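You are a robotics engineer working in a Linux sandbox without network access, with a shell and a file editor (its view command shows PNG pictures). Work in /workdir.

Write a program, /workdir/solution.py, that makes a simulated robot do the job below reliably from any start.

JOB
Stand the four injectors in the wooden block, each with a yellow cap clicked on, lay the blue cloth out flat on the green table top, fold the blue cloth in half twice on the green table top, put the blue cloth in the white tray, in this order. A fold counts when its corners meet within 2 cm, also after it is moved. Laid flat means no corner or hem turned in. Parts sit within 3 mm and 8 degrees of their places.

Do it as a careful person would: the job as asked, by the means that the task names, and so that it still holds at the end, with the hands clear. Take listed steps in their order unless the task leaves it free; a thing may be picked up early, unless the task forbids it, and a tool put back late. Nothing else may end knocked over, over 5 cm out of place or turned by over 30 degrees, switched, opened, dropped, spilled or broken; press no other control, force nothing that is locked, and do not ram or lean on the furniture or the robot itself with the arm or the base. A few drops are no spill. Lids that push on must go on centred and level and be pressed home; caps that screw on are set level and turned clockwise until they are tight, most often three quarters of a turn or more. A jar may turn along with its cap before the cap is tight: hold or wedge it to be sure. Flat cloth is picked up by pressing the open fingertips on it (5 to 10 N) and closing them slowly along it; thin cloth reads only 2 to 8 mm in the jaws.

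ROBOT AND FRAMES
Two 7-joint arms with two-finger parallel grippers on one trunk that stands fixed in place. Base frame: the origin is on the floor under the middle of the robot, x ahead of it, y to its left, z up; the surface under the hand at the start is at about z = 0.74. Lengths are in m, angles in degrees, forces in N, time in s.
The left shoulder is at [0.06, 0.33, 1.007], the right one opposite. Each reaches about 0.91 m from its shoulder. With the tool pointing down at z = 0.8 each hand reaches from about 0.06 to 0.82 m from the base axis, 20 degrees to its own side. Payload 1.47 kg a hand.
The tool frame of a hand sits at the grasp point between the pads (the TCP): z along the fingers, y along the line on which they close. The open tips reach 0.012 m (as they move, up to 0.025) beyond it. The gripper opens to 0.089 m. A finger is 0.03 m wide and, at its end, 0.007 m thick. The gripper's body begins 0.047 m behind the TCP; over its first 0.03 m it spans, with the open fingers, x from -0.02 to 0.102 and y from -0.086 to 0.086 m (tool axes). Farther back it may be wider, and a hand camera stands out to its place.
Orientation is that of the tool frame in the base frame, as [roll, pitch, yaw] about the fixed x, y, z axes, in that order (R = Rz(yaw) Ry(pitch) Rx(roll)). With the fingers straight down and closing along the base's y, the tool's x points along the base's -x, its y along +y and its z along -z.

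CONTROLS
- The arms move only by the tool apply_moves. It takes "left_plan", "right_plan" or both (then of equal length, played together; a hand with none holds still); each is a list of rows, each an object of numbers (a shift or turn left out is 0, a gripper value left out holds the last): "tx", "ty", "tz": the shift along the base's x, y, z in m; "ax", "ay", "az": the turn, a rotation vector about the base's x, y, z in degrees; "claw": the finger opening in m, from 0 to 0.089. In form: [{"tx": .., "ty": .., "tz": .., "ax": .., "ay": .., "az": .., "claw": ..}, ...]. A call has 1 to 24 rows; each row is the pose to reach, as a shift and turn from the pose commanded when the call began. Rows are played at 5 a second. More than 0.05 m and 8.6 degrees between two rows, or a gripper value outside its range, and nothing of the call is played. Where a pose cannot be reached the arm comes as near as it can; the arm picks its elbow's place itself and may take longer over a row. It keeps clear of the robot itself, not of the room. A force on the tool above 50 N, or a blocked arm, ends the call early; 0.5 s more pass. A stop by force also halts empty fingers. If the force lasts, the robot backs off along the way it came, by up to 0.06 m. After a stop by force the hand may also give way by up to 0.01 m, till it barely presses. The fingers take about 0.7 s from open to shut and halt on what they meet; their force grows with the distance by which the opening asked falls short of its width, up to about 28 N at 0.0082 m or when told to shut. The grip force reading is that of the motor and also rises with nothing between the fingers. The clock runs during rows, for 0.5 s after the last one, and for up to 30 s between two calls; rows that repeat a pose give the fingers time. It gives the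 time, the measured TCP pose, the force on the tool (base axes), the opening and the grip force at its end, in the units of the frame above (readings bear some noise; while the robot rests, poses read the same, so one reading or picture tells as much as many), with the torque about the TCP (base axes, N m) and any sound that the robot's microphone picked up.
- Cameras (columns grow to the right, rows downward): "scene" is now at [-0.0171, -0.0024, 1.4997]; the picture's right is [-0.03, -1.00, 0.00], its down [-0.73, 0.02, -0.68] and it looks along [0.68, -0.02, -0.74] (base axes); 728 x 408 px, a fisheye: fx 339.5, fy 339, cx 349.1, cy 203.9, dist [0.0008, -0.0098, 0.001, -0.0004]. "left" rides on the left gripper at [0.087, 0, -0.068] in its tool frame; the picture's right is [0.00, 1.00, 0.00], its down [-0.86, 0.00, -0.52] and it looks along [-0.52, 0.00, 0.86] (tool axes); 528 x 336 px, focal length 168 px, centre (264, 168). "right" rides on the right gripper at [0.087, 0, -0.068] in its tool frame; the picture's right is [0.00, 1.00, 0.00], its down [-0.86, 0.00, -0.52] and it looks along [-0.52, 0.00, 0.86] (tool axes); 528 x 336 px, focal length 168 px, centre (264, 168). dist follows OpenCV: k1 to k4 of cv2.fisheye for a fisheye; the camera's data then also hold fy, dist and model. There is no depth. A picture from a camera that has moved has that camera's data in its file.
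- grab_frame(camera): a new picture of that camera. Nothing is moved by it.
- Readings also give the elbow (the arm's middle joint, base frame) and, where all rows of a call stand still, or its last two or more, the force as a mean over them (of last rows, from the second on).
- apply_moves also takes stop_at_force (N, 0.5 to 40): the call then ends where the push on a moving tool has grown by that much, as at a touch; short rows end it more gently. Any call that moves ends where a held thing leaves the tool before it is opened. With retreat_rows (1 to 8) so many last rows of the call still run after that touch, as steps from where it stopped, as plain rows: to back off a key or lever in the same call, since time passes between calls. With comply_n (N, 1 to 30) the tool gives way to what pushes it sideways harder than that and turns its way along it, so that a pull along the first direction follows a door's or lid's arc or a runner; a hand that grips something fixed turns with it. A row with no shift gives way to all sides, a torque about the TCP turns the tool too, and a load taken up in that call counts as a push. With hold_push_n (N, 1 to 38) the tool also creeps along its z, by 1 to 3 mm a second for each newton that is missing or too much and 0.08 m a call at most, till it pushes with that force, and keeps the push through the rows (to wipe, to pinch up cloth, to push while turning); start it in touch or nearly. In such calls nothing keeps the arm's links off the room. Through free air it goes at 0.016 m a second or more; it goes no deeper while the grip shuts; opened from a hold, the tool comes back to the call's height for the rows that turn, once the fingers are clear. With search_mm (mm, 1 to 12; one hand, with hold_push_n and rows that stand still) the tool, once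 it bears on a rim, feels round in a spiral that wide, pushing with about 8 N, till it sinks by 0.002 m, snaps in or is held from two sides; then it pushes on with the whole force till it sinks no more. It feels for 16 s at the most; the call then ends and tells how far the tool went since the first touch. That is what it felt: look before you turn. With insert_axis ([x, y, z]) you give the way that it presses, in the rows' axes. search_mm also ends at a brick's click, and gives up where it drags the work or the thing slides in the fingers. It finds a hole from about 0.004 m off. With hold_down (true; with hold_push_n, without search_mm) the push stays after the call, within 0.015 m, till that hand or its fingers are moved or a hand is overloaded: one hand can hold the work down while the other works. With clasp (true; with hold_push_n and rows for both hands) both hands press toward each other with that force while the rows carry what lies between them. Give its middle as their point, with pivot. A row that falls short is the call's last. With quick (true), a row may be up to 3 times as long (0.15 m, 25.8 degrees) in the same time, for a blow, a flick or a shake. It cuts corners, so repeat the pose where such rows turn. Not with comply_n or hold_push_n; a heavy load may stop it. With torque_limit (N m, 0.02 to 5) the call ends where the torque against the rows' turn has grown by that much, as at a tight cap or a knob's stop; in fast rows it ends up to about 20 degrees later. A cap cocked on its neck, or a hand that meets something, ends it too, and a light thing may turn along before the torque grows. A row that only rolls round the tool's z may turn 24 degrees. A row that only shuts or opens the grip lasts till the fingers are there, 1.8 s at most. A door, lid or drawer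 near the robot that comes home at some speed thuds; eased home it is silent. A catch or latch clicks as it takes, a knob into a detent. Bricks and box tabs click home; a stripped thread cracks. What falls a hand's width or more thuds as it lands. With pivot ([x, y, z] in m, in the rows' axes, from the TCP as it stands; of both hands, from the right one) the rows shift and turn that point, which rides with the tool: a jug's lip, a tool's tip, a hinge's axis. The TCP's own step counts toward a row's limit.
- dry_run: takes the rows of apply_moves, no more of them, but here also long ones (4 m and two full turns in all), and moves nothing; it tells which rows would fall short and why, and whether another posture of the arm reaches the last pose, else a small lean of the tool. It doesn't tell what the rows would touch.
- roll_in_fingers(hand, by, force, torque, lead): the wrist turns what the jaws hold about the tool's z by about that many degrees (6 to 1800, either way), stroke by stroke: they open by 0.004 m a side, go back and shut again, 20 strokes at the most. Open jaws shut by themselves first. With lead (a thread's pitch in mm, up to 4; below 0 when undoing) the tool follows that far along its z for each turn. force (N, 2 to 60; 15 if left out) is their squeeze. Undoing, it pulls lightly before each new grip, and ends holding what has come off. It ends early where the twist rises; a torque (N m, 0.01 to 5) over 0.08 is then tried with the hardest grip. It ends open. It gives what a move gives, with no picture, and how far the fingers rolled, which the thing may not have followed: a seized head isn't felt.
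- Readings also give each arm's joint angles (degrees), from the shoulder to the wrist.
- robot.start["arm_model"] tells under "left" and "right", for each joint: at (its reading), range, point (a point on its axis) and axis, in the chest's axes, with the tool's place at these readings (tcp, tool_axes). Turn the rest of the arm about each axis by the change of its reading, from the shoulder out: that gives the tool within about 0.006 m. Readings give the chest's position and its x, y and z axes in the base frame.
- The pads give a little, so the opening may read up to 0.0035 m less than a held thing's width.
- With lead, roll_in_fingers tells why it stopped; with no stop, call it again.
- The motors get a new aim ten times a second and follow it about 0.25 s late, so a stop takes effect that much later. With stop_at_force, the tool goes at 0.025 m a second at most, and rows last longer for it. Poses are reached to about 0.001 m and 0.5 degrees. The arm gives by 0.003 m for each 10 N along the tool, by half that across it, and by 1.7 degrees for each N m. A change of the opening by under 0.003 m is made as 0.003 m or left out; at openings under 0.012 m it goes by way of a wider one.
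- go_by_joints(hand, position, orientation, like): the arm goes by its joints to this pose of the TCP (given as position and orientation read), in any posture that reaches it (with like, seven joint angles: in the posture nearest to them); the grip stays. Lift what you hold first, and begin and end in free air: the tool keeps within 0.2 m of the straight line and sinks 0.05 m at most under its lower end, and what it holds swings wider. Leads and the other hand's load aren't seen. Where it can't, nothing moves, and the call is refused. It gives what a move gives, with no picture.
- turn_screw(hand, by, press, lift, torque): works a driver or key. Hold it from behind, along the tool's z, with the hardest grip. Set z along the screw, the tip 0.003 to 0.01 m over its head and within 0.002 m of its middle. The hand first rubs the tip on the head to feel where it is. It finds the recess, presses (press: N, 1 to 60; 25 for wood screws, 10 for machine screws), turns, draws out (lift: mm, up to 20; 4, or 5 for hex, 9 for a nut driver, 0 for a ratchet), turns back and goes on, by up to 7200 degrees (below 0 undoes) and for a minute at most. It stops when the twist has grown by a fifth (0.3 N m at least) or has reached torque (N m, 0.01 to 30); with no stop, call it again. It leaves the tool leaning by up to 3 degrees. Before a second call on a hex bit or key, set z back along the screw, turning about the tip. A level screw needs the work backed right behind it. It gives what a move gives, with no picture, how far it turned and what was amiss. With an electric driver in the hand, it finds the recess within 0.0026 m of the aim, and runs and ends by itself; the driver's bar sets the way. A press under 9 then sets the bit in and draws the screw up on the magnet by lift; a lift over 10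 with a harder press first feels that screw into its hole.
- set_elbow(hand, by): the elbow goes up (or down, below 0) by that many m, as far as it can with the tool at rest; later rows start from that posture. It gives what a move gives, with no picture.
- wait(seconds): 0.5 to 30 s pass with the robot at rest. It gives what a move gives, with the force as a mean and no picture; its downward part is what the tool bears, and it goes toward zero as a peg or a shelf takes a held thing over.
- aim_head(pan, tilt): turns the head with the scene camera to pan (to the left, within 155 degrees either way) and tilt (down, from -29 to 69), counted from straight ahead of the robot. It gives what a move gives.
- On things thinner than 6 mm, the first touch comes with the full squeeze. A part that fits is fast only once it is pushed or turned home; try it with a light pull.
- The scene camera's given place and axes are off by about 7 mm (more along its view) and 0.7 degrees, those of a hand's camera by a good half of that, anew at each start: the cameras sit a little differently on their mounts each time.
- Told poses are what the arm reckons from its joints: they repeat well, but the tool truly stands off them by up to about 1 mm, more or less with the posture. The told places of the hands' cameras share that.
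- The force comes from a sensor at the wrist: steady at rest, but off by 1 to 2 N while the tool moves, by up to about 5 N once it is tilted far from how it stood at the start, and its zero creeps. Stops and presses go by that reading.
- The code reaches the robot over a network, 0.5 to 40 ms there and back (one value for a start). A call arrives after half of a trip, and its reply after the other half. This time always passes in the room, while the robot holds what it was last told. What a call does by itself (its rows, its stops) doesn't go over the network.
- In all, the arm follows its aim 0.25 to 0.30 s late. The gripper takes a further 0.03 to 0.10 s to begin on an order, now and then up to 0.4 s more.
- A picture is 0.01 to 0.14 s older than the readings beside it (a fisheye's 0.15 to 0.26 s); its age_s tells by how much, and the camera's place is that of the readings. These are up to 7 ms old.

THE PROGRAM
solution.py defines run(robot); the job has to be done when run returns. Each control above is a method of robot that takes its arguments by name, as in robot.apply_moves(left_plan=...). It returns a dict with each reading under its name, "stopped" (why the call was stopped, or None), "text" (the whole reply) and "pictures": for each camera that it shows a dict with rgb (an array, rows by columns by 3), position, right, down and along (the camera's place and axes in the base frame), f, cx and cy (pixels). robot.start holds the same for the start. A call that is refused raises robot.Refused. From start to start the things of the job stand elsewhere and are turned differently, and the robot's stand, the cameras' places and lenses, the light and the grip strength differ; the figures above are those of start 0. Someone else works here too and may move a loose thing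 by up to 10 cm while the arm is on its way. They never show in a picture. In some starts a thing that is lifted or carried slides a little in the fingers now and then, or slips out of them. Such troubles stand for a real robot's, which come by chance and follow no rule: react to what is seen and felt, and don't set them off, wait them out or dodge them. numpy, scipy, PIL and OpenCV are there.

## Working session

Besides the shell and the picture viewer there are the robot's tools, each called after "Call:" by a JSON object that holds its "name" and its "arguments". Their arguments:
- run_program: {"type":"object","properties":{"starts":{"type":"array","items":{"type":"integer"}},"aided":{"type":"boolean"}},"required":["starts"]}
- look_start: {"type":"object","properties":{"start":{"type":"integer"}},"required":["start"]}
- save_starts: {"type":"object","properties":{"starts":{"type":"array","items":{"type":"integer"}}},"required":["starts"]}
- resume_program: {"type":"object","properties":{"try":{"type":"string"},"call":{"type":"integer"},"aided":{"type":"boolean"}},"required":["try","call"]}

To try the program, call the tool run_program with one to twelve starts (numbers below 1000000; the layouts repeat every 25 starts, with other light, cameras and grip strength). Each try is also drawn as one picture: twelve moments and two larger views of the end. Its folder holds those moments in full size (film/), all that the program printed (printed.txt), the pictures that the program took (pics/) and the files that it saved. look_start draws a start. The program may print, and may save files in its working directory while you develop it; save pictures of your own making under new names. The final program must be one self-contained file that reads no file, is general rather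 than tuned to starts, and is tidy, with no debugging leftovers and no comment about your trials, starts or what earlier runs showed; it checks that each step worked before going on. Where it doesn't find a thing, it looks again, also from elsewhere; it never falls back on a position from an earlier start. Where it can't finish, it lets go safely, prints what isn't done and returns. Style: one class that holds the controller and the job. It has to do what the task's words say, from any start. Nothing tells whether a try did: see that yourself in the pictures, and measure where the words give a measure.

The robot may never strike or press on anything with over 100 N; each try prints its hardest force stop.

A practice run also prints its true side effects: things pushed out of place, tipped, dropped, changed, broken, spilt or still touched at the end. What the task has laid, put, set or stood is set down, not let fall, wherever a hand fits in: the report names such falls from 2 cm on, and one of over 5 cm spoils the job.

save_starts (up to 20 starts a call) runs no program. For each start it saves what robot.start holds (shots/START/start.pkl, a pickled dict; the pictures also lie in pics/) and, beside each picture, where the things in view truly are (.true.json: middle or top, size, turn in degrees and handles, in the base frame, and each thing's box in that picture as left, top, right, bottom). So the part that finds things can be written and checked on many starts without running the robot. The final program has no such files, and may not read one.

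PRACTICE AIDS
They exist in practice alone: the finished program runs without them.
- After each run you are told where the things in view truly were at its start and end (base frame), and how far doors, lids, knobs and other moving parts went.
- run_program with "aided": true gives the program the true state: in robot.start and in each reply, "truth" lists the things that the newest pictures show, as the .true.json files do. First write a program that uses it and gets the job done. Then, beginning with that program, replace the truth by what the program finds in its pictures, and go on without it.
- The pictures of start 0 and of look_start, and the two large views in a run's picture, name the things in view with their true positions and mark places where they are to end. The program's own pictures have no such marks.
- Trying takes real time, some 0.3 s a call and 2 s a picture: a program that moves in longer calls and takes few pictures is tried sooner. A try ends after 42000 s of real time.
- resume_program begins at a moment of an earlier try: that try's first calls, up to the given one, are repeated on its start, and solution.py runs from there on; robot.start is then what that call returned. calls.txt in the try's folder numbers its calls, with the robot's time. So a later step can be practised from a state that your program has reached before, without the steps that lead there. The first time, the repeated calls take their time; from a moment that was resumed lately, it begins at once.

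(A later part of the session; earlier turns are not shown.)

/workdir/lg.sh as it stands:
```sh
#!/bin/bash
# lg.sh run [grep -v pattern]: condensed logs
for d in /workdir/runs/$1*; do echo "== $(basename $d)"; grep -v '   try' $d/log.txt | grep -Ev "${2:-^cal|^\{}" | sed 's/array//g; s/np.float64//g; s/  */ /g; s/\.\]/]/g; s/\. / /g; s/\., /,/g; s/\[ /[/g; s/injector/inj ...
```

```bash
cd /workdir; ./lg.sh 027_start26 '^cal|^\{' 190;  ./lg.sh 027_start27 '^cal|^\{' 190 | head -120
```

```text
== 027_start26
#55 S5 blk(-8,0)-0 ir0ir1ir2ir3 c(44,99,8)-103!tilt0 c(48,3,7)^ c(-74,81,7)^ c(49,55,7)^
 refit cap [0.0001 -0.0009 -0.0015] [0 0 1] mis 0.09 sure 0.14 True
 #58 TAKE c(44,99,7) c1.1 (0,0,0) -> (-30,0,0) (20,-195,-5) (0,0,23)
#83 S5 blk(-7,1)-0 ir0ir1ir2ir3 c(19,-195,-5)^ c(48,3,7)^ c(-74,81,7)^ c(49,55,7)^
 #86 TAKE c(47,3,7) c0.9 (0,0,0) -> (-30,0,0) (-55,-195,-5) (0,0,29)
 hover [0.0001 -0.0001 0 ] mis 0.27 False
#104 S5 blk(-6,0)-0 ir0ir1ir2ir3 c(19,-196,-5)^ c(48,2,7)^ c(-74,80,7)^ c(49,54,7)^
 #107 TAKE c(-74,79,7) c0.5 (0,10,0) -> (-30,10,0) (-70,-195,-5) (0,0,29)
#132 S5 blk(-7,1)-0 ir0ir1ir2ir3 c(-70,-194,-5)^ c(18,-195,-4)-89!tilt0 c(49,55,7)^ c(48,3,7)^
 #135 TAKE c(49,55,7) c0.6 (0,0,0) -> (-30,0,0) (50,-270,-5) (0,5,29)
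 hover [-0.0032 0.0002 0 ] mis 0.09 True
 blocked [0.0052 0.0009 0.0433]
#156 S5 blk(-3,0)-0 ir0ir1ir2ir3 c(-70,-195,-5)^ c(18,-196,-5)^ c(48,3,7)^ c(49,55,7)^
 #159 TAKE c(47,3,7) c2.0 (0,0,0) -> (-30,0,0) (50,-270,-5) (0,0,29)
#184 S5 blk(-3,0)-0 ir0ir1ir2ir3 c(-70,-195,-5)^ c(18,-195,-5)^ c(51,-271,-5)^ c(49,55,7)^
 #187 TAKE c(49,55,7) c2.4 (0,0,0) -> (-45,0,0) (-40,-270,-5) (0,5,29)
 #188 SHORT left [0.5245 0.3296 0.822 ] [0.5266 0.3304 0.8274] [105.9 -56.9 -94.8 122.9 -63.5 69.2 42.8]
 #189 SHORT left [0.3906 0.3664 0.8896] [0.3878 0.3651 0.8839] [66.7 -90.3 -77.2 141.8 -53.8 83.3 -60.8]
#203 S5 blk(4,-1)0 ir0ir1ir2ir3 c(-70,-195,-5)^ c(18,-195,-4)-90!tilt0 c(51,-272,-5)^ c(49,55,7)^
 #206 TAKE c(49,55,7) c4.1 (0,0,0) -> (-45,0,0) (-40,-270,-5) (0,0,29)
 #207 SHORT left [0.5295 0.3298 0.82 ] [0.5326 0.3282 0.8269] [108.4 -49.7 -99.2 122.2 -57.4 63.5 39.2]
 #208 SHORT left [0.3906 0.3666 0.8896] [0.3878 0.3676 0.883 ] [65.1 -84.7 -78.1 142.2 -50.5 79.2 -63.5]
#222 S5 blk(17,10)-0 ir0ir1ir2ir3 c(-70,-195,-5)^ c(18,-196,-4)80!tilt0 c(51,-272,-5)^ c(59,53,7)^
 #222 TAKE i(90,69,50) c0.2 (45,0,0) -> (0,0,0) (18,79,52) (19,0,39)
 sink 0.00011147660940391546 [0 0.1 -0.5] 0.0243
#245 S5 blk(17,10)-0 ib0ir1ir2ir3 c(-70,-195,-5)^ c(18,-195,-5)^ c(51,-272,-5)^ c(59,53,8)-6!tilt0
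 #245 TAKE i(90,23,50) c0.2 (-45,0,0) -> (-45,0,0) (18,33,52) (19,0,39)
 sink 0.00041147660940399344 [0.1 0.1 -0.6] 0.0243
#268 S5 blk(17,10)-1 ib0ib1ir2ir3 c(-70,-194,-5)^ c(18,-195,-5)^ c(51,-272,-5)^ c(59,53,8)-8!tilt0
 #268 TAKE i(90,-23,50) c0.2 (-45,0,0) -> (-45,0,0) (17,-13,52) (19,0,39)
 sink 0.00021147660940390445 [0 -0.3 -1.9] 0.0243
#291 S5 blk(17,10)-0 ib0ib1ib2ir3 c(-70,-194,-5)^ c(18,-195,-5)^ c(51,-271,-5)^ c(58,53,8)-7!tilt0
 #291 TAKE i(90,-69,50) c0.1 (-15,0,0) -> (-45,0,0) (17,-59,52) (19,0,39)
 sink -0.0002885233905960405 [-0.1 0 -0.7] 0.0243
#314 S5 blk(17,10)-1 ib0ib1ib2ib3 c(-70,-194,-5)^ c(18,-195,-5)^ c(51,-271,-5)^ c(58,53,8)-4!tilt0
 slide block [-0.09 0.0009 -0 ] 0.00848737212663457 [0.4977 0.2851 0.8105]
#335 S5 blk(-72,12)-1 ib0ib1ib2ib3 c(-70,-194,-5)^ c(18,-195,-5)^ c(51,-271,-5)^ c(60,54,8)4!tilt0
 refit cap [-0.0007 0.0009 -0.0015] [0 0 1] mis 0.06 sure 0.20 True
 #339 TAKE c(59,55,7) c0.9 (0,0,0) -> (-45,0,0) (-40,-270,-5) (0,10,29)
 hover [0 -0 0] mis 0.00 False
#364 S5 blk(-72,12)-0 ib0ib1ib2ib3 c(-70,-194,-5)^ c(18,-195,-5)^ c(-41,-271,-5)^ c(51,-271,-5)^
 slide block [0.0897 -0.0007 -0 ] 0.00848737212663446 [0.4082 0.2866 0.8105]
#385 S5 blk(16,11)-0 ib0ib1ib2ib3 c(-70,-194,-5)^ c(18,-195,-5)^ c(-41,-271,-5)^ c(51,-271,-5)^
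 #388 TAKE c(-69,-194,-5) c0.4 (-30,10,0) -> (0,10,0) (17,80,94) (0,0,29)
 cap touch [0.0005 0.0002 0.0007]
 #403 TEXT heard: snap
 press [0.0003 -0.0006 -0.0002] heard: snap
 #404 SHORT left [0.5021 0.3533 0.9363] [0.4979 0.355 0.9164] [91.4 -47.6 -80.3 124.7 -49.3 73.6 -56.5]
#419 S5 blk(16,11)-1 ib0cb0ib1ib2ib3 c(18,-195,-5)^ c(-41,-271,-5)^ c(50,-271,-4)93!tilt0
 #423 TAKE c(19,-194,-5) c0.4 (-30,10,0) -> (0,10,0) (17,34,94) (0,0,29)
 cap touch [-0.0002 -0.0001 -0.0005]
 #437 TEXT heard: snap
 press [0.0006 0.0003 -0.0003] heard: snap
 #438 SHORT left [0.4993 0.3078 0.9361] [0.497 0.3081 0.9255] [101.5 -62 -75.6 122.6 -59.1 86.2 -44.2]
#453 S5 blk(16,11)-1 ib0cb0ib1cb1ib2ib3 c(-42,-271,-5)^ c(50,-271,-5)^
 #456 TAKE c(-41,-271,-5) c0.4 (-45,10,0) -> (-15,10,0) (16,-12,94) (0,0,29)
 cap touch [0.0001 -0.0006 0.0095]
 #466 STOP apply_moves stopped in row 3 (left hand): it sank and bears again, or is held from two sides; the commanded pose is now the measured one
 #466 TEXT the left tool went since the first touch: [0.0038, 0.0014, -0.0007]
 #466 TEXT heard: snap
 cap search [0.0031 0.0011 -0 ] [-0.3 -0.4 0.7]
 press [-0.0002 -0.0002 -0.0015] heard: snap
#486 S5 blk(17,10)-0 ib0cb0ib1cb1ib2cb2ib3 c(51,-272,-5)^
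 #489 TAKE c(51,-271,-5) c0.2 (-30,0,0) -> (-15,0,0) (17,-59,94) (0,0,29)
 cap touch [0.0006 -0 0.0096]
 #499 STOP apply_moves stopped in row 3 (left hand): it sank and bears again, or is held from two sides; the commanded pose is now the measured one
 #499 TEXT the left tool went since the first touch: [-0.0022, -0.001, -0.0091]
 cap search [-0.0012 -0.0013 0.0002] [-0.4 0.5 2 ]
 #504 TEXT heard: snap
 press [0.0007 -0.0002 -0.0003] heard: snap
 #505 SHORT left [0.4984 0.2144 0.9362] [0.4965 0.215 0.9257] [114.3 -55.5 -79.2 120.3 -55.1 81.4 -34.7]
#520 S5 blk(17,10)-1 ib0cb0ib1cb1ib2cb2ib3cb3
DONE 520 800.1
== 027_start27
#55 S5 blk(-8,0)-0 ir0ir2 i(92,-150,0)-82 i(50,0,12)-82 c(-107,-95,7)^ c(-119,-31,7)^ c(-73,91,7)^ c(-62,33,7)^
 #59 TAKE c(-107,-95,7) c0.8 (-15,20,0) -> (-30,20,0) (-40,-225,-5) (0,10,29)
#84 S5 blk(-8,0)-0 ir0ir2 i(92,-150,0)-83 i(50,0,12)-82 c(-119,-30,7)^ c(-73,91,7)^ c(-62,33,7)^ c(-41,-225,-5)^
 #88 TAKE c(-119,-30,7) c1.1 (-15,10,0) -> (-45,10,0) (-70,-300,-5) (0,0,29)
#113 S5 blk(-8,0)-0 ir0ir2 i(50,1,12)-82 i(92,-148,0)-83 c(-70,-299,-5)^ c(-73,91,7)^ c(-62,34,7)^ c(-40,-224,-5)^
 #116 TAKE c(-73,91,7) c0.6 (15,10,0) -> (-30,10,0) (50,-255,-5) (0,0,29)
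#141 S5 blk(-8,0)-0 ir0ir2 i(50,0,12)-82 i(92,-148,0)-83 c(-70,-299,-5)^ c(50,-255,-4)79!tilt0 c(-40,-225,-5)^ c(-62,34,7)^
 #144 TAKE c(-62,33,7) c0.7 (0,10,0) -> (-30,10,0) (140,-270,-5) (0,5,29)
 hover [0 0 0] mis 9.00 False
#169 S5 blk(-8,0)-0 ir0ir2 i(92,-150,0)-83 i(50,0,12)-82 c(-70,-299,-5)^ c(140,-270,-5)^ c(50,-255,-4)90!tilt0 c(-40,-225,-5)^
 #176 TAKE i(92,-148,0) c0.5 (-83,0,0) -> (52,0,0) (110,-375,0) (19,0,39)
 hover [-0.0002 0.0045 0 ] mis 0.13 True
#202 S5 blk(-8,0)-0 ir0ir2 i(108,-377,0)50 i(50,0,12)-82 c(-70,-299,-5)^ c(140,-270,-5)^ c(50,-255,-4)80!tilt0 c(-40,-225,-5)^
 #202 TAKE i(90,69,50) c0.2 (15,0,0) -> (15,0,0) (-8,69,52) (19,0,39)
 sink -0.0002885233905960405 [-0.1 -0.2 -1.9] 0.0244
#225 S5 blk(-8,0)-0 ib0ir2 i(108,-377,0)50 i(50,0,12)-82 c(-70,-299,-5)^ c(139,-270,-5)^ c(50,-256,-4)82!tilt0 c(-41,-225,-5)^
 #225 TAKE i(90,-23,50) c0.3 (0,0,0) -> (45,0,0) (-8,23,52) (19,0,39)
 sink 0.00011147660940391546 [0.1 -0.4 -1.7] 0.022
#248 S5 blk(-8,0)-0 ib0ib1 i(108,-377,0)49 i(50,0,12)-82 c(-70,-299,-5)^ c(140,-270,-5)^ c(50,-255,-4)77!tilt0 c(-40,-225,-5)^
 slide block [-0.065 0.0001 -0 ] 0.00848737212663446 [0.4225 0.3249 0.8105]
#277 S5 blk(-72,0)-0 ib0ib1 i(108,-377,0)50 i(52,-1,12)-81 c(-70,-300,-5)^ c(140,-271,-5)^ c(50,-256,-4)83!tilt0 c(-40,-225,-5)^
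 #284 TAKE i(51,0,12) c2.0 (8,0,4) -> (-49,15,4) (-25,-390,0) E (8,10,87)
 #291 TEXT left hand out of reach, approached as far as the arm can: row 10 (row 10: joint 1 at its end (1 is at the shoulder); short by 0.01 m and 2.0 degrees)
 #291 SHORT left [0.3952 -0.0667 0.7923] [0.3975 -0.0577 0.792 ] [175.6 -79.4 -93.1 95 -72.8 99.8 42.1]
 #292 TEXT left hand out of reach, approached as far as the arm can: row 2 (row 2: joint 1 at its end (1 is at the shoulder); short by 0.004 m and 0.0 degrees)
 #292 SHORT left [0.3952 -0.0667 0.7723] [0.3986 -0.0576 0.7891] [175.5 -80.5 -92.7 94.9 -73.8 100.3 42.7]
 #294 TEXT left hand out of reach, approached as far as the arm can: row 1 (row 1: joint 1 at its end (1 is at the shoulder); short by 0.009 m and 0.0 degrees)
 #294 SHORT left [0.4035 -0.0671 0.8277] [0.3997 -0.0574 0.7932] [175.5 -80.1 -92.4 94.7 -73.4 100.6 42.5]
#309 S5 blk(-72,0)-0 ib0ib1 i(108,-377,0)49 i(159,-93,35)134!err143!tilt90 c(-70,-300,-5)^ c(139,-271,-5)^ c(-41,-225,-5)^ c(50,-256,-4)83!tilt0
 refit inj [-0.0005 0.0011 0.0472] [0.2998 -0.1727 0.9383] mis 0.89 sure 0.00 False
#345 S10 blk(-72,0)-0 ib0ib1 i(108,-377,0)49 i(-21,-366,0)-136 c(-70,-299,-5)^ c(139,-271,-5)^ c(-40,-225,-5)^ c(50,-255,-5)^
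 slide block [0.0645 -0 -0 ] 0.00848737212663457 [0.3583 0.3254 0.8105]
#383 S10 blk(-7,1)-0 ib0ib1 i(108,-376,0)50 c(-40,-224,-5)^ c(140,-270,-5)^ c(-70,-299,-5)^ c(50,-255,-5)^
 #389 TAKE i(109,-374,0) c2.0 (-129,-30,0) -> (-60,60,0) (-7,-22,52) (19,0,39)
 hover [-0.0021 -0.0023 0 ] mis 0.13 True
 sink 0.027555738304702038 [-0.3 -0.2 -3.8] 0.022
 sink 0.027955738304701994 [-0.3 0 -3.8] 0.022
 sink 0.0026557383047020044 [-0.2 0.2 -1.7] 0.022
#435 S10 blk(-6,1)-0 ib0ib1ib2 i(-22,-366,0)-136 c(-40,-224,-5)^ c(-70,-299,-5)^ c(139,-270,-5)^ c(50,-255,-5)^
 refit inj [0.0023 0.0017 0 ] [-0.7259 -0.6878 0 ] mis 0.21 sure 0.00 False
#471 S10 blk(-6,1)0 ib0ib1ib2 i(-22,-365,0)-136 c(-70,-299,-5)^ c(-40,-225,-5)^ c(139,-270,-5)^ c(50,-255,-5)^
 refit inj [0.0018 0.0014 0 ] [-0.7177 -0.6963 0 ] mis 0.21 sure 0.00 False
 #477 TAKE i(-22,-365,0) c1.9 (43,-30,0) -> (-30,60,0) (-6,-68,52) (19,0,39)
 #479 TEXT left hand out of reach, approached as far as the arm can: row 3 (row 3: joint 1 at its end (1 is at the shoulder); short by 0.005 m and 6.0 degrees)
 #479 SHORT left [0.3723 -0.0748 0.806 ] [0.3849 -0.0625 0.8044] [175.3 -78.1 -90.2 112.9 -94.4 104.1 130.7]
#509 S10 blk(-7,1)-0 ib0ib1ib2 i(-21,-365,0)-136 c(-70,-299,-5)^ c(-40,-225,-5)^ c(139,-270,-5)^ c(50,-255,-5)^
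 #515 TAKE i(-20,-364,0) c2.4 (-136,30,0) -> (60,-60,0) (-7,-68,52) (19,0,39)
 #516 TEXT left hand out of reach, approached as far as the arm can: row 8 (row 8: joint 1 at its end (1 is at the shoulder); short by 0.004 m and 2.0 degrees)
 #516 SHORT left [0.3745 -0.0736 0.806 ] [0.3898 -0.0581 0.8044] [175.1 -72.2 -93.9 110 -86.4 98.2 -31.8]
#546 S10 blk(-7,1)-0 ib0ib1ib2 c(-70,-299,-5)^ c(-41,-225,-5)^ c(139,-270,-5)^ c(50,-255,-5)^
 #549 TAKE c(-70,-300,-5) c0.4 (-45,10,0) -> (15,10,0) (-6,70,94) (0,0,29)
 cap touch [-0.0003 0 0.0078]
 #559 STOP apply_moves stopped in row 3 (left hand): it sank and bears again, or is held from two sides; the commanded pose is now the measured one
 #559 TEXT the left tool went since the first touch: [-0.002, 0.0002, -0.0079]
 cap search [-0.0023 0.0001 -0.0001] [0 -0.1 0.4]
 #564 TEXT heard: snap
 press [-0.0001 -0.0008 -0.0006] heard: snap
 #565 SHORT left [0.4228 0.394 0.9358] [0.4215 0.3939 0.9265] [76.7 -66.4 -66.7 135.8 -57.2 88.1 -53.1]
#595 S10 blk(-6,1)-0 ib0cb0ib1ib2 i(-22,-365,0)-136 c(-41,-225,-5)^ c(139,-270,-5)^ c(50,-255,-5)^
 refit inj [0.0014 0.0011 0 ] [-0.7183 -0.6957 0 ] mis 0.21 sure 0.00 False
 #601 TAKE i(-22,-365,0) c3.4 (43,-30,0) -> (-30,60,0) (-6,-68,52) (19,0,39)
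 #603 TEXT left hand out of reach, approached as far as the arm can: row 3 (row 3: joint 1 at its end (1 is at the shoulder); short by 0.006 m and 5.0 degrees)
 #603 SHORT left [0.3723 -0.0745 0.806 ] [0.3853 -0.0615 0.8045] [175.2 -81.1 -88.4 113.4 -96.9 107 130.6]
#633 S10 blk(-6,1)-0 ib0cb0ib1ib2 c(-41,-225,-5)^ c(139,-271,-5)^ c(50,-255,-5)^
 #636 TAKE c(-40,-225,-5) c0.4 (-30,10,0) -> (0,10,0) (-6,24,94) (0,0,29)
 cap touch [0.0003 0.0002 0.0001]
 #651 TEXT heard: snap
 press [0.0009 0.0003 -0.0005] heard: snap
 #652 SHORT left [0.4276 0.3487 0.9357] [0.4248 0.349 0.9177] [81.4 -63 -67.8 137.5 -56 83.7 -47.5]
#682 S10 blk(-6,1)-0 ib0cb0ib1cb1ib2 i(-22,-366,0)-136 c(139,-270,-5)^ c(50,-255,-5)^
 #688 TAKE i(-20,-364,0) c3.9 (-136,30,0) -> (60,-60,0) (-6,-68,52) (19,0,39)
 #689 TEXT left hand out of reach, approached as far as the arm can: row 8 (row 8: joint 1 at its end (1 is at the shoulder); short by 0.005 m and 2.0 degrees)
 #689 SHORT left [0.3744 -0.0737 0.806 ] [0.3891 -0.0579 0.8047] [175.2 -75.1 -92 109.9 -88.5 101.1 -31.8]
#719 S10 blk(-6,1)-0 ib0cb0ib1cb1ib2 i(-22,-365,0)-136 c(139,-270,-5)^ c(50,-255,-5)^
 refit inj [0.0017 0.0015 0 ] [-0.7214 -0.6925 0 ] mis 0.21 sure 0.00 False
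 #725 TAKE i(-22,-365,0) c4.9 (43,-30,0) -> (-30,60,0) (-6,-68,52) (19,0,39)
 #727 TEXT left hand out of reach, approached as far as the arm can: row 3 (row 3: joint 1 at its end (1 is at the shoulder); short by 0.006 m and 6.0 degrees)
 #727 SHORT left [0.3722 -0.0751 0.806 ] [0.3847 -0.0625 0.8048] [175.3 -77.1 -90.7 113.1 -93.9 103.2 130.6]
#757 S10 blk(-6,1)0 ib0cb0ib1cb1ib2 i(-22,-365,0)-136 c(139,-270,-5)^ c(50,-255,-5)^
 refit inj [0.0016 0.0014 0 ] [-0.7198 -0.6942 0 ] mis 0.21 sure 0.00 False
 #763 TAKE i(-22,-365,0) c5.4 (-137,30,0) -> (60,-60,0) (-6,-68,52) (19,0,39)
 #764 TEXT left hand out of reach, approached as far as the arm can: row 8 (row 8: joint 1 at its end (1 is at the shoulder); short by 0.006 m and 2.0 degrees)
 #764 SHORT left [0.3724 -0.0748 0.806 ] [0.3881 -0.0581 0.8039] [175.1 -76.2 -91.4 109.9 -89 102 -31.8]
#779 S5 blk(-6,0)-0 ib0cb0ib1cb1ib2 i(-23,-368,0)-134 c(139,-270,-5)^ c(50,-255,-4)84!tilt0
 refit inj [0.0028 0.0039 0 ] [-0.7283 -0.6852 0 ] mis 0.22 sure 0.00 False
 #785 TAKE i(-23,-368,0) c6.4 (45,-30,0) -> (-30,60,0) (-6,-69,52) (19,0,39)
 #787 TEXT left hand out of reach, approached as far as the arm can: row 3 (row 3: joint 1 at its end (1 is at the shoulder); short by 0.009 m and 8.0 degrees)
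 #787 SHORT left [0.3724 -0.0789 0.806 ] [0.3867 -0.0633 0.8042] [175.1 -77 -90.9 112.4 -93 102.4 129 ]
Traceback (most recent call last):
 File "solution.py", line 1498, in run
 j.stand_injs(); print('DONE',j.n,j.state['clock'])
 ~~~~~~~~~~~~~~~~~^^
 File "solution.py", line 1428, in stand_injs
 self.survey()
 ~~~~~~~~~~~^^
 File "solution.py", line 1463, in survey
 Job.survey(s); sc=s.scene; b=sc.boxes['board'].top
 ~~~~~~~~~~^^^
 File "solution.py", line 1013, in survey
 views.append(self.watch("left", board.top + board.turn @ at(eye, 0.24), targets, attitude(-90, -15)))
 ~~~~~~~~~~^^^^^^^^^^^^^^^^^^^^^^^^^^^^^^^^^^^^^^^^^^^^^^^^^^^^^^^^^^^^^^^^^^^^^^^^^^^^^
 File "solution.py", line 932, in watch
 return self.view(hand)
 ~~~~~~~~~^^^^^^
 File "solution.py", line 901, in view
 self.call("wait", seconds=0.5)
 ~~~~~~~~~^^^^^^^^^^^^^^^^^^^^^
 File "solution.py", line 1447, in call
 if s.n>s.limit: raise RuntimeError('call limit')
 ^^^^^^^^^^^^^^^^^^^^^^^^^^^^^^^^
RuntimeError: call limit
```

```bash
cd /workdir; ls -l --time-style=+%H:%M runs/027_start*/log.txt runs/027_start26/solution.py runs/027_start26/pics/000_left.png | awk '{print $6,$7}'; for s in 28 29; do ./lg.sh 027_start$s '^cal|^\{|^ *File|~~|\^\^|SHORT|went since|STOP|^ *(self|Job|return|views|j\.|if s)' 150 | sed -E 's/ c\([-0-9]+,-[1-4][0-9][0-9],-?[0-9]+\)\^//g' | head -75; done
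```

```text
23:16 runs/027_start26/log.txt
00:00 runs/027_start26/pics/000_left.png
23:01 runs/027_start26/solution.py
23:23 runs/027_start27/log.txt
23:24 runs/027_start28/log.txt
23:26 runs/027_start29/log.txt
23:22 runs/027_start37/log.txt
23:28 runs/027_start39/log.txt
== 027_start28
#55 S5 blk(-8,1)-0 ir2 i(95,105,32)^ i(47,-136,0)-25 i(-78,27,12)-94 c(-125,-73,7)^ c(-152,-27,-4)-176 c(-120,32,7)^ c(-144,110,-4)140
 #59 TAKE c(-123,-74,7) c0.8 (-30,20,0) -> (-45,20,0) (-55,-195,-5) (0,10,29)
#84 S5 blk(-8,0)-0 ir2 i(95,105,32)^ i(47,-136,0)-25 i(-78,26,12)-94 c(-152,-28,-4)-176 c(-145,110,-4)143 c(-120,32,7)^
 refit cap [0.0029 0.0002 0 ] [1 -0.0035 0 ] mis 0.22 sure 0.00 True
 refit cap [-0.0005 -0 0 ] [-1 0.0094 -0 ] mis 0.11 sure 0.23 True
 #94 TAKE c(-149,-28,-4) c1.2 (0,10,0) -> (-34,10,0) (20,-210,-3) (0,10,29)
#119 S5 blk(-8,0)-0 ir2 i(95,105,33)^ i(48,-136,0)-25 i(-78,26,12)-94 c(-120,32,7)^ c(-145,110,-4)147 c(21,-209,-4)-108
 #122 TAKE c(-118,31,7) c1.1 (0,10,0) -> (-45,10,0) (-85,-270,-5) (0,0,29)
#147 S5 blk(-8,1)-0 ir2 i(95,105,33)^ i(47,-136,0)-25 i(-78,27,12)-94 c(-144,110,-4)-35 c(21,-208,-4)-113
 #153 TAKE i(48,-136,0) c0.4 (-25,10,0) -> (53,10,0) (95,-300,0) (19,0,39)
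 hover [-0.0059 0.0023 0 ] mis 0.20 True
#178 S5 blk(-8,0)-0 ir2 i(94,-300,0)52 i(95,105,32)^ i(-78,26,12)-94 c(-145,110,-4)-27 c(21,-208,-4)-113
 #185 TAKE i(-77,26,12) c1.1 (-95,0,0) -> (36,0,0) (-55,-375,0) (19,0,39)
#227 S10 blk(-8,0)-0 ir2 i(94,-300,0)52 i(-59,-374,0)36 i(96,105,31)^ c(21,-208,-4)141 c(-145,111,-4)137
 refit inj [-0.0021 -0.0021 -0.0014] [0.0861 -0.086 0.9926] mis 0.17 sure 0.00 True
 #233 TAKE i(93,102,30) c0.8 (91,5,5) -> (0,10,0) (-8,69,52) (26,0,39)
 hover [0.0018 -0.0108 0 ] mis 0.95 False
#267 S10 blk(-8,0)-0 ir2 i(94,-300,0)52 i(-60,-374,0)37!tilt90 i(96,104,31)^ c(21,-209,-4)141 c(-145,111,-4)141
 refit inj [-0.0029 -0.0033 -0.002 ] [0.1097 -0.0147 0.9939] mis 0.17 sure 0.00 True
 #273 TAKE i(93,101,29) c1.1 (-82,-8,-6) -> (-105,-10,0) (-8,69,52) (26,0,39)
 sink 0.03919843572198867 [0 -0.1 -2 ] 0.0256
#317 S10 blk(-8,0)-0 ir2 i(94,-300,0)52 i(-59,-374,0)36 i(15,-461,0)100!err10 c(21,-208,-4)142 c(-145,111,-4)137
 #317 TAKE i(90,-23,50) c0.3 (-15,0,0) -> (0,0,0) (-8,69,52) (19,0,39)
 sink 0.00021147660940390445 [0.2 0 -1.7] 0.0244
#355 S10 blk(-8,0)-0 ib0 i(94,-300,0)52 i(-60,-374,0)37!tilt90 i(16,-463,0)100!err12 c(21,-208,-4)140 c(-145,111,-4)137 c(-87,-268,-5)
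 slide basket [-0 0.04 0 ] 0.0045491922904191545 [0.4408 0.4051 0.799 ]
#391 S10 blk(-8,0)-0 ib0 i(94,-300,0)52 i(-60,-374,0)37!tilt90 i(15,-455,0)-80 c(21,-208,-4)141 c(-145,111,-4)144
 #400 TAKE c(-144,109,-4) c1.3 (-45,10,0) -> (-42,10,0) (5,-285,-3) (0,0,29)
#440 S10 blk(-8,0)-0 ib0 i(94,-300,0)52 i(-59,-374,0)36 i(16,-461,0)100!err10 c(21,-209,-4)142 c(4,-284,-4)137
 slide basket [-0.0007 -0.04 -0 ] 0.02 [0.4215 0.4451 0.799 ]
#476 S10 blk(-8,0)-0 ib0 i(94,-300,0)52 i(-60,-374,0)37!tilt90 i(16,-463,0)101!err11 c(21,-209,-4)142 c(4,-284,-4)136
 #482 TAKE i(95,-299,0) c2.2 (-126,-30,0) -> (-120,60,0) (-8,23,52) (19,0,39)
 sink 0.028755738304702017 [0.4 -0.3 -2.3] 0.0252
 sink 0.0021557383047019485 [1.1 -0.2 -1.1] 0.0252
#525 S10 blk(-7,0)-0 ib0ib1 i(-59,-374,0)36 i(17,-462,0)101!err11 c(21,-208,-4)142 c(4,-283,-4)136
 refit inj [0.003 0.0015 0 ] [0.8046 0.5938 0 ] mis 0.21 sure 0.00 True
 #531 TAKE i(-56,-372,0) c2.0 (-144,-30,0) -> (-60,60,0) (-7,-23,52) (19,0,39)
 hover [-0.0004 -0.0001 0 ] mis 0.25 False
#564 S10 blk(-7,0)-0 ib0ib1 i(-60,-375,0)37!tilt90 i(16,-465,0)100!err14 c(21,-208,-4)141 c(4,-284,-4)137
 refit inj [0.0036 0.0021 0.0007] [0.8036 0.5952 0 ] mis 0.21 sure 0.00 True
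 #570 TAKE i(-56,-372,0) c2.5 (37,30,0) -> (60,-60,0) (-7,-23,52) (19,0,39)
 hover [-0.0162 -0.0116 0 ] mis 0.25 False
 sink 0.028755738304702017 [0.5 -0.9 -0.9] 0.022
 sink 0.0016557383047020036 [0.1 -0.3 0.3] 0.022
#600 S5 blk(-7,3)0 ib0ib1ib2 i(17,-465,0)102!err14 c(4,-284,-4)-122 c(21,-209,-4)-111
 #604 TEXT left hand out of reach, approached as far as the arm can: row 3 (row 3: joint 1 at its end (1 is at the shoulder); short by 0.004 m and 1.0
 refit inj [-0.0012 0.0072 0 ] [-0.2141 0.9768 0 ] mis 0.21 sure 0.00 True
 #606 TAKE i(16,-458,0) c0.2 (-78,0,0) -> (40,0,0) (20,-405,0) (19,0,39)
 #607 TEXT left hand out of reach, approached as far as the arm can: row 1 (row 1: joint 1 at its end (1 is at the shoulder); short by 0.004 m and 4.0
#622 S5 blk(-6,3)0 ib0ib1ib2 i(15,-455,0)-81!err5 c(4,-284,-4)-123 c(21,-208,-4)-114
 refit inj [0.0008 0.0043 0 ] [0.1798 -0.9837 0 ] mis 0.16 sure 0.00 True
 #628 TAKE i(15,-451,0) c1.2 (10,0,4) -> (-50,0,4) (20,-405,0) E (8,0,87)
 hover [-0.0024 0.0016 0 ] mis 0.31 False
#653 S5 blk(-7,3)0 ib0ib1ib2 i(18,-405,0)-140 c(4,-284,-4)58 c(21,-209,-4)-112
 #659 TAKE i(19,-404,0) c1.9 (41,-30,0) -> (-30,60,0) (-6,-66,52) (19,0,39)
 sink 0.028055738304701983 [0 -0.6 0 ] 0.0224
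 sink 0.0006557383047020027 [-0.9 -1.1 -0.1] 0.022
#687 S5 blk(-8,3)-1 ib0ib1ib2ib3 c(4,-284,-4)58 c(21,-209,-4)-114
 #690 TAKE c(-55,-196,-5) c0.4 (-45,10,0) -> (0,10,0) (-7,72,94) (0,0,29)
 cap touch [0.0002 -0.0003 0.0083]
 #700 TEXT heard: snap
 cap search [-0.0016 -0.0006 -0.0017] [-0.3 -0.4 0.2]
 press [0.0001 -0.0001 -0.0016] heard: snap
#720 S5 blk(-8,3)-1 ib0cb0ib1ib2ib3 c(5,-284,-4)58 c(21,-209,-4)-112
 #723 TAKE c(-85,-269,-5) c0.4 (-45,10,0) -> (0,10,0) (-8,26,94) (0,0,29)
 cap touch [0.0008 -0 0.0116]
 #733 TEXT heard: snap
 cap search [-0.001 -0 0.0019] [-0.2 -0.2 -0.3]
 press [-0.0001 0.0001 -0.0017] heard: snap
#753 S5 blk(-8,3)-1 ib0cb0ib1cb1ib2ib3 c(5,-284,-4)-122 c(21,-208,-4)-110
 refit cap [0.0011 0.0006 0 ] [-0.7255 0.6882 0 ] mis 0.15 sure 0.00 True
 refit cap [0.0015 0.0003 0 ] [-0.8089 0.5879 0 ] mis 0.19 sure 0.00 True
#787 S5 blk(-8,3)-1 ib0cb0ib1cb1ib2ib3 c(5,-284,-4)58 c(21,-209,-4)-112
 refit cap [0.0011 0.0003 0 ] [-0.7197 0.6943 0 ] mis 0.17 sure 0.00 True
== 027_start29
#55 S5 blk(-6,1)0 ir2ir3 i(45,13,12)-62 i(54,84,12)73 c(-92,-134,-5)v c(-120,-129,-5)v c(-92,70,7)^ c(97,108,-4)179
 #58 TAKE c(-92,-134,-5) c0.4 (-15,10,0) -> (-15,10,0) (-70,-195,-5) (0,0,29)
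#83 S5 blk(-6,1)0 ir2ir3 i(45,14,12)-62 i(54,85,12)73 c(-120,-129,-5)v c(-71,-194,-5)v c(-92,70,7)^ c(98,108,-4)84
 #86 TAKE c(-120,-129,-5) c0.5 (0,10,0) -> (-15,10,0) (5,-210,-5) (0,0,29)
#111 S5 blk(-6,0)0 ir2ir3 i(45,13,12)-62 i(54,84,12)73 c(-70,-195,-5)v!err78 c(-92,69,7)^ c(5,-211,-4)-78!tilt180 c(98,107,-5)^!tilt90
 #114 TAKE c(-94,70,7) c0.4 (15,10,0) -> (-30,10,0) (-70,-270,-5) (0,0,29)
#139 S5 blk(-7,1)0 ir2ir3 i(45,13,12)-62 i(54,84,12)73 c(-70,-195,-5)v!err77!err94!tilt180 c(5,-211,-4)-77!tilt180 c(98,108,-4)86
 #139 TAKE i(90,-23,50) c0.1 (45,0,0) -> (15,0,0) (-7,70,52) (19,0,39)
 sink 0.02601147660940395 [0.4 0.1 -1.9] 0.0243
 sink 0.00011147660940391546 [-0.1 0.7 -0.2] 0.0243
#165 S5 blk(-6,0)-0 ib0ir3 i(45,13,12)-62 i(54,84,12)73 c(-71,-195,-5)v!err78!err94!tilt180 c(5,-211,-4)-72!tilt180 c(98,108,-4)89
 #165 TAKE i(90,-69,50) c0.1 (0,0,0) -> (45,0,0) (-6,23,52) (19,0,39)
 sink 0.025711476609403983 [0.2 -0.1 -2 ] 0.0221
 sink 0.0007114766094039604 [0.5 0.2 -1.9] 0.0221
#191 S5 blk(-6,0)-0 ib0ib1 i(45,13,12)-62 i(54,84,12)73 c(-71,-195,-5)v!err77 c(5,-211,-4)-92!tilt180!err94!tilt180 c(98,108,-4)87
 slide basket [-0 0.04 0 ] 0.0038017395716997415 [0.5916 0.503 0.799 ]
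#212 S5 blk(-5,0)-0 ib0ib1 i(54,82,12)73 i(45,13,12)-62!err94!tilt180 c(-70,-195,-5)v!err77 c(5,-210,-5)v c(98,107,-5)^!tilt90
 #219 TAKE i(54,84,12) c1.6 (-15,0,-4) -> (-26,0,-4) (50,-315,0) E (8,0,87)
 hover [0.0058 -0.005 0 ] mis 0.16 True
#237 S5 blk(-6,0)0 ib0ib1 i(54,82,12)73 i(45,13,12)-61 c(-70,-194,-5)v!err74!tilt0 c(5,-211,-4)-73!tilt180 c(98,106,-4)89
 #244 TAKE i(54,84,12) c2.4 (-15,15,-4) -> (-26,0,-4) (50,-315,0) E (8,5,87)
 hover [0.0057 -0.0044 0 ] mis 0.14 True
#269 S5 blk(-6,0)0 ib0ib1 i(49,-316,0)64 i(45,13,12)-61 c(-71,-194,-5)v!err74!tilt0 c(97,107,-4)-172 c(5,-211,-4)-78!tilt180
 slide block [-0.065 -0.0001 -0 ] 0.00848737212663457 [0.5725 0.3733 0.8105]
#290 S5 blk(-69,1)-1 ib0ib1 i(48,-316,0)64 i(47,11,12)-60!err94!tilt180 c(-71,-194,-5)v!err78 c(98,107,-4)-173 c(5,-210,-4)63!tilt180
 #297 TAKE i(48,10,12) c1.5 (-60,-10,0) -> (-127,-10,0) (-85,-375,0) (-20,0,26)
#323 S5 blk(-69,1)-0 ib0ib1 i(48,-316,0)65 i(-83,-371,0)-127 c(-71,-194,-5)v!err78!err94!tilt180 c(98,107,-4)88 c(5,-211,-4)-94!tilt18
 slide basket [0.0005 -0.0402 -0 ] 0.02 [0.5711 0.5431 0.799 ]
#354 S5 blk(-69,2)-1 ib0ib1 i(49,-315,0)64 i(-83,-370,0)-127 c(-71,-194,-5)v!err74!tilt0 c(4,-210,-5)v c(98,108,-4)89
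 slide basket [-0 0.04 0 ] 0.02 [0.5709 0.5025 0.799 ]
#375 S5 blk(-69,1)-0 ib0ib1 i(49,-316,0)64 i(-82,-370,0)-127 c(-70,-195,-5)v!err77!err94!tilt180 c(5,-211,-4)-68!tilt180 c(97,107,-4)-
 slide block [0.0647 -0.0004 -0 ] 0.00848737212663457 [0.5087 0.3739 0.8105]
#396 S5 blk(-5,1)0 ib0ib1 i(48,-316,0)64 i(-83,-371,0)-127 c(-70,-194,-5)v!err77!err94!tilt180 c(98,107,-4)-171 c(5,-210,-4)-100!tilt1
 slide block [-0.065 -0.0001 -0 ] 0.00848737212663457 [0.5731 0.3735 0.8105]
#417 S5 blk(-68,1)-0 ib0ib1 i(48,-316,0)64 i(-82,-370,0)-127 c(-70,-195,-5)v!err77!err94!tilt180 c(5,-211,-4)-91!tilt180 c(97,107,-4)-
 slide basket [0.0005 -0.0394 -0 ] 0.02 [0.5704 0.5419 0.799 ]
#438 S5 blk(-68,1)-0 ib0ib1 i(49,-316,0)64 i(-82,-371,0)-127!err94!tilt180 c(-70,-195,-5)v!err77 c(5,-210,-4)-77!tilt180 c(98,107,-4)9
 slide basket [-0 0.04 0 ] 0.02 [0.5711 0.5028 0.799 ]
#459 S5 blk(-68,1)-0 ib0ib1 i(48,-316,0)64 i(-82,-370,0)-127 c(-71,-195,-5)v!err78!err94!tilt180 c(98,107,-4)89 c(5,-210,-4)-79!tilt18
 slide block [0.0653 -0.0002 -0 ] 0.00848737212663457 [0.5099 0.374 0.8105]
#490 S5 blk(-3,0)0 ib0ib1 i(48,-316,0)64 i(-82,-371,0)-127 c(-71,-195,-5)v!err74!tilt0 c(5,-211,-4)-99!tilt180 c(97,106,-4)-171
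 slide block [-0.07 -0.0001 -0 ] 0.00848737212663457 [0.5755 0.3736 0.8105]
#511 S5 blk(-72,1)-0 ib0ib1 i(48,-316,0)64 i(-82,-370,0)-128 c(-71,-194,-5)v!err77!err94!tilt180 c(5,-211,-4)70!tilt180 c(97,107,-4)-1
 slide basket [0.0001 -0.04 -0 ] 0.02 [0.571 0.5428 0.799 ]
#532 S5 blk(-71,1)-0 ib0ib1 i(48,-316,0)64 i(-83,-371,0)-127 c(-71,-195,-5)v!err78!err94!tilt180 c(5,-211,-4)-73!tilt180 c(97,107,-4)8
 slide basket [-0 0.04 0 ] 0.02 [0.5705 0.5028 0.799 ]
#553 S5 blk(-71,0)-0 ib0ib1 i(48,-316,0)64 i(-81,-369,0)-128 c(-71,-195,-5)v!err77!err94!tilt180 c(98,107,-4)88 c(5,-211,-5)v
 #563 TAKE c(98,106,-4) c1.2 (-90,0,0) -> (-15,0,0) (95,-210,-3) (0,10,29)
 hover [0 0 0] mis 9.00 False
#588 S5 blk(-72,0)-0 ib0ib1 i(48,-316,0)64 i(-83,-371,0)-127 c(-71,-195,-5)v!err74!tilt0 c(5,-211,-4)-71!tilt180!err87!
 slide block [0.0701 -0.0001 -0 ] 0.00848737212663457 [0.5069 0.3738 0.8105]
#609 S5 blk(-1,0)-0 ib0ib1 i(48,-316,0)64 i(-82,-370,0)-127!err94!tilt180 c(-71,-195,-5)v!err77 c(5,-211,-4)-76!tilt180
 slide basket [0.0003 -0.0404 -0 ] 0.02 [0.5702 0.5432 0.799 ]
#630 S5 blk(-1,0)-1 ib0ib1 i(48,-316,0)64 i(-83,-371,0)-127 c(-70,-194,-5)v!err77!err94!tilt180!err87!tilt180 c(5,-211,
 refit inj [0.0021 0.0024 0 ] [0.4351 0.9004 0 ] mis 0.12 sure 0.00 True
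 #636 TAKE i(50,-313,0) c2.0 (-116,-30,0) -> (-75,60,0) (-1,-23,52) (19,0,39)
 hover [-0.0006 -0.003 0 ] mis 0.09 True
 sink 0.0005557383047020137 [0.2 0.5 -0.2] 0.0221
#661 S5 blk(-1,-1)-0 ib0ib1ib2 i(-82,-370,0)-127!err94!tilt180 c(-70,-194,-5)v!err77!err88!tilt180 c(4,-211,-4)-94!tilt
 #667 TAKE i(-83,-372,0) c2.0 (53,-30,0) -> (-75,60,0) (-1,-70,52) (19,0,39)
 #669 TEXT left hand out of reach, approached as far as the arm can: row 3 (row 3: joint 1 at its end (1 is at the shoulder); short by 0.008 m and 8.0
#684 S5 blk(-2,-1)-0 ib0ib1ib2 i(-83,-371,0)-127 c(-71,-194,-5)v!err77!err94!tilt180!err88!tilt180 c(5,-211,-4)-90!tilt
 refit inj [-0.0005 -0.0013 0 ] [-0.6027 -0.798 0 ] mis 0.22 sure 0.00 False
#705 S5 blk(-1,-1)-0 ib0ib1ib2 i(-83,-370,0)-127 c(-70,-194,-5)v!err77!err94!tilt180 c(5,-210,-4)-91!tilt180!err87!tilt
 refit inj [-0.0002 -0.001 0 ] [-0.6034 -0.7975 0 ] mis 0.21 sure 0.00 False
 #711 TAKE i(-83,-370,0) c2.1 (-128,30,0) -> (75,-60,0) (-2,-70,52) (19,0,39)
 #712 TEXT left hand out of reach, approached as far as the arm can: row 9 (row 9: joint 1 at its end (1 is at the shoulder); short by 0.009 m and 4.0
#727 S5 blk(-1,-1)-0 ib0ib1ib2 i(-83,-371,0)-127 c(-70,-195,-5)v!err77!err94!tilt180 c(5,-211,-4)-78!tilt180!err88!tilt
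 #733 TAKE i(-83,-372,0) c3.5 (53,-30,0) -> (-75,60,0) (-2,-70,52) (19,0,39)
 #735 TEXT left hand out of reach, approached as far as the arm can: row 3 (row 3: joint 1 at its end (1 is at the shoulder); short by 0.009 m and 8.0
#750 S5 blk(-1,-1)-0 ib0ib1ib2 i(-83,-371,0)-127!err94!tilt180 c(-71,-195,-5)v!err77!err88!tilt180 c(5,-210,-4)-104!til
 #756 TAKE i(-83,-372,0) c3.6 (-127,30,0) -> (75,-60,0) (-2,-70,52) (19,0,39)
 #757 TEXT left hand out of reach, approached as far as the arm can: row 9 (row 9: joint 1 at its end (1 is at the shoulder); short by 0.01 m and 4.0 
#772 S5 blk(-1,-1)-0 ib0ib1ib2 i(-83,-371,0)-127 c(-71,-195,-5)v!err77!err94!tilt180 c(4,-211,-4)-79!tilt180!err88!tilt
```

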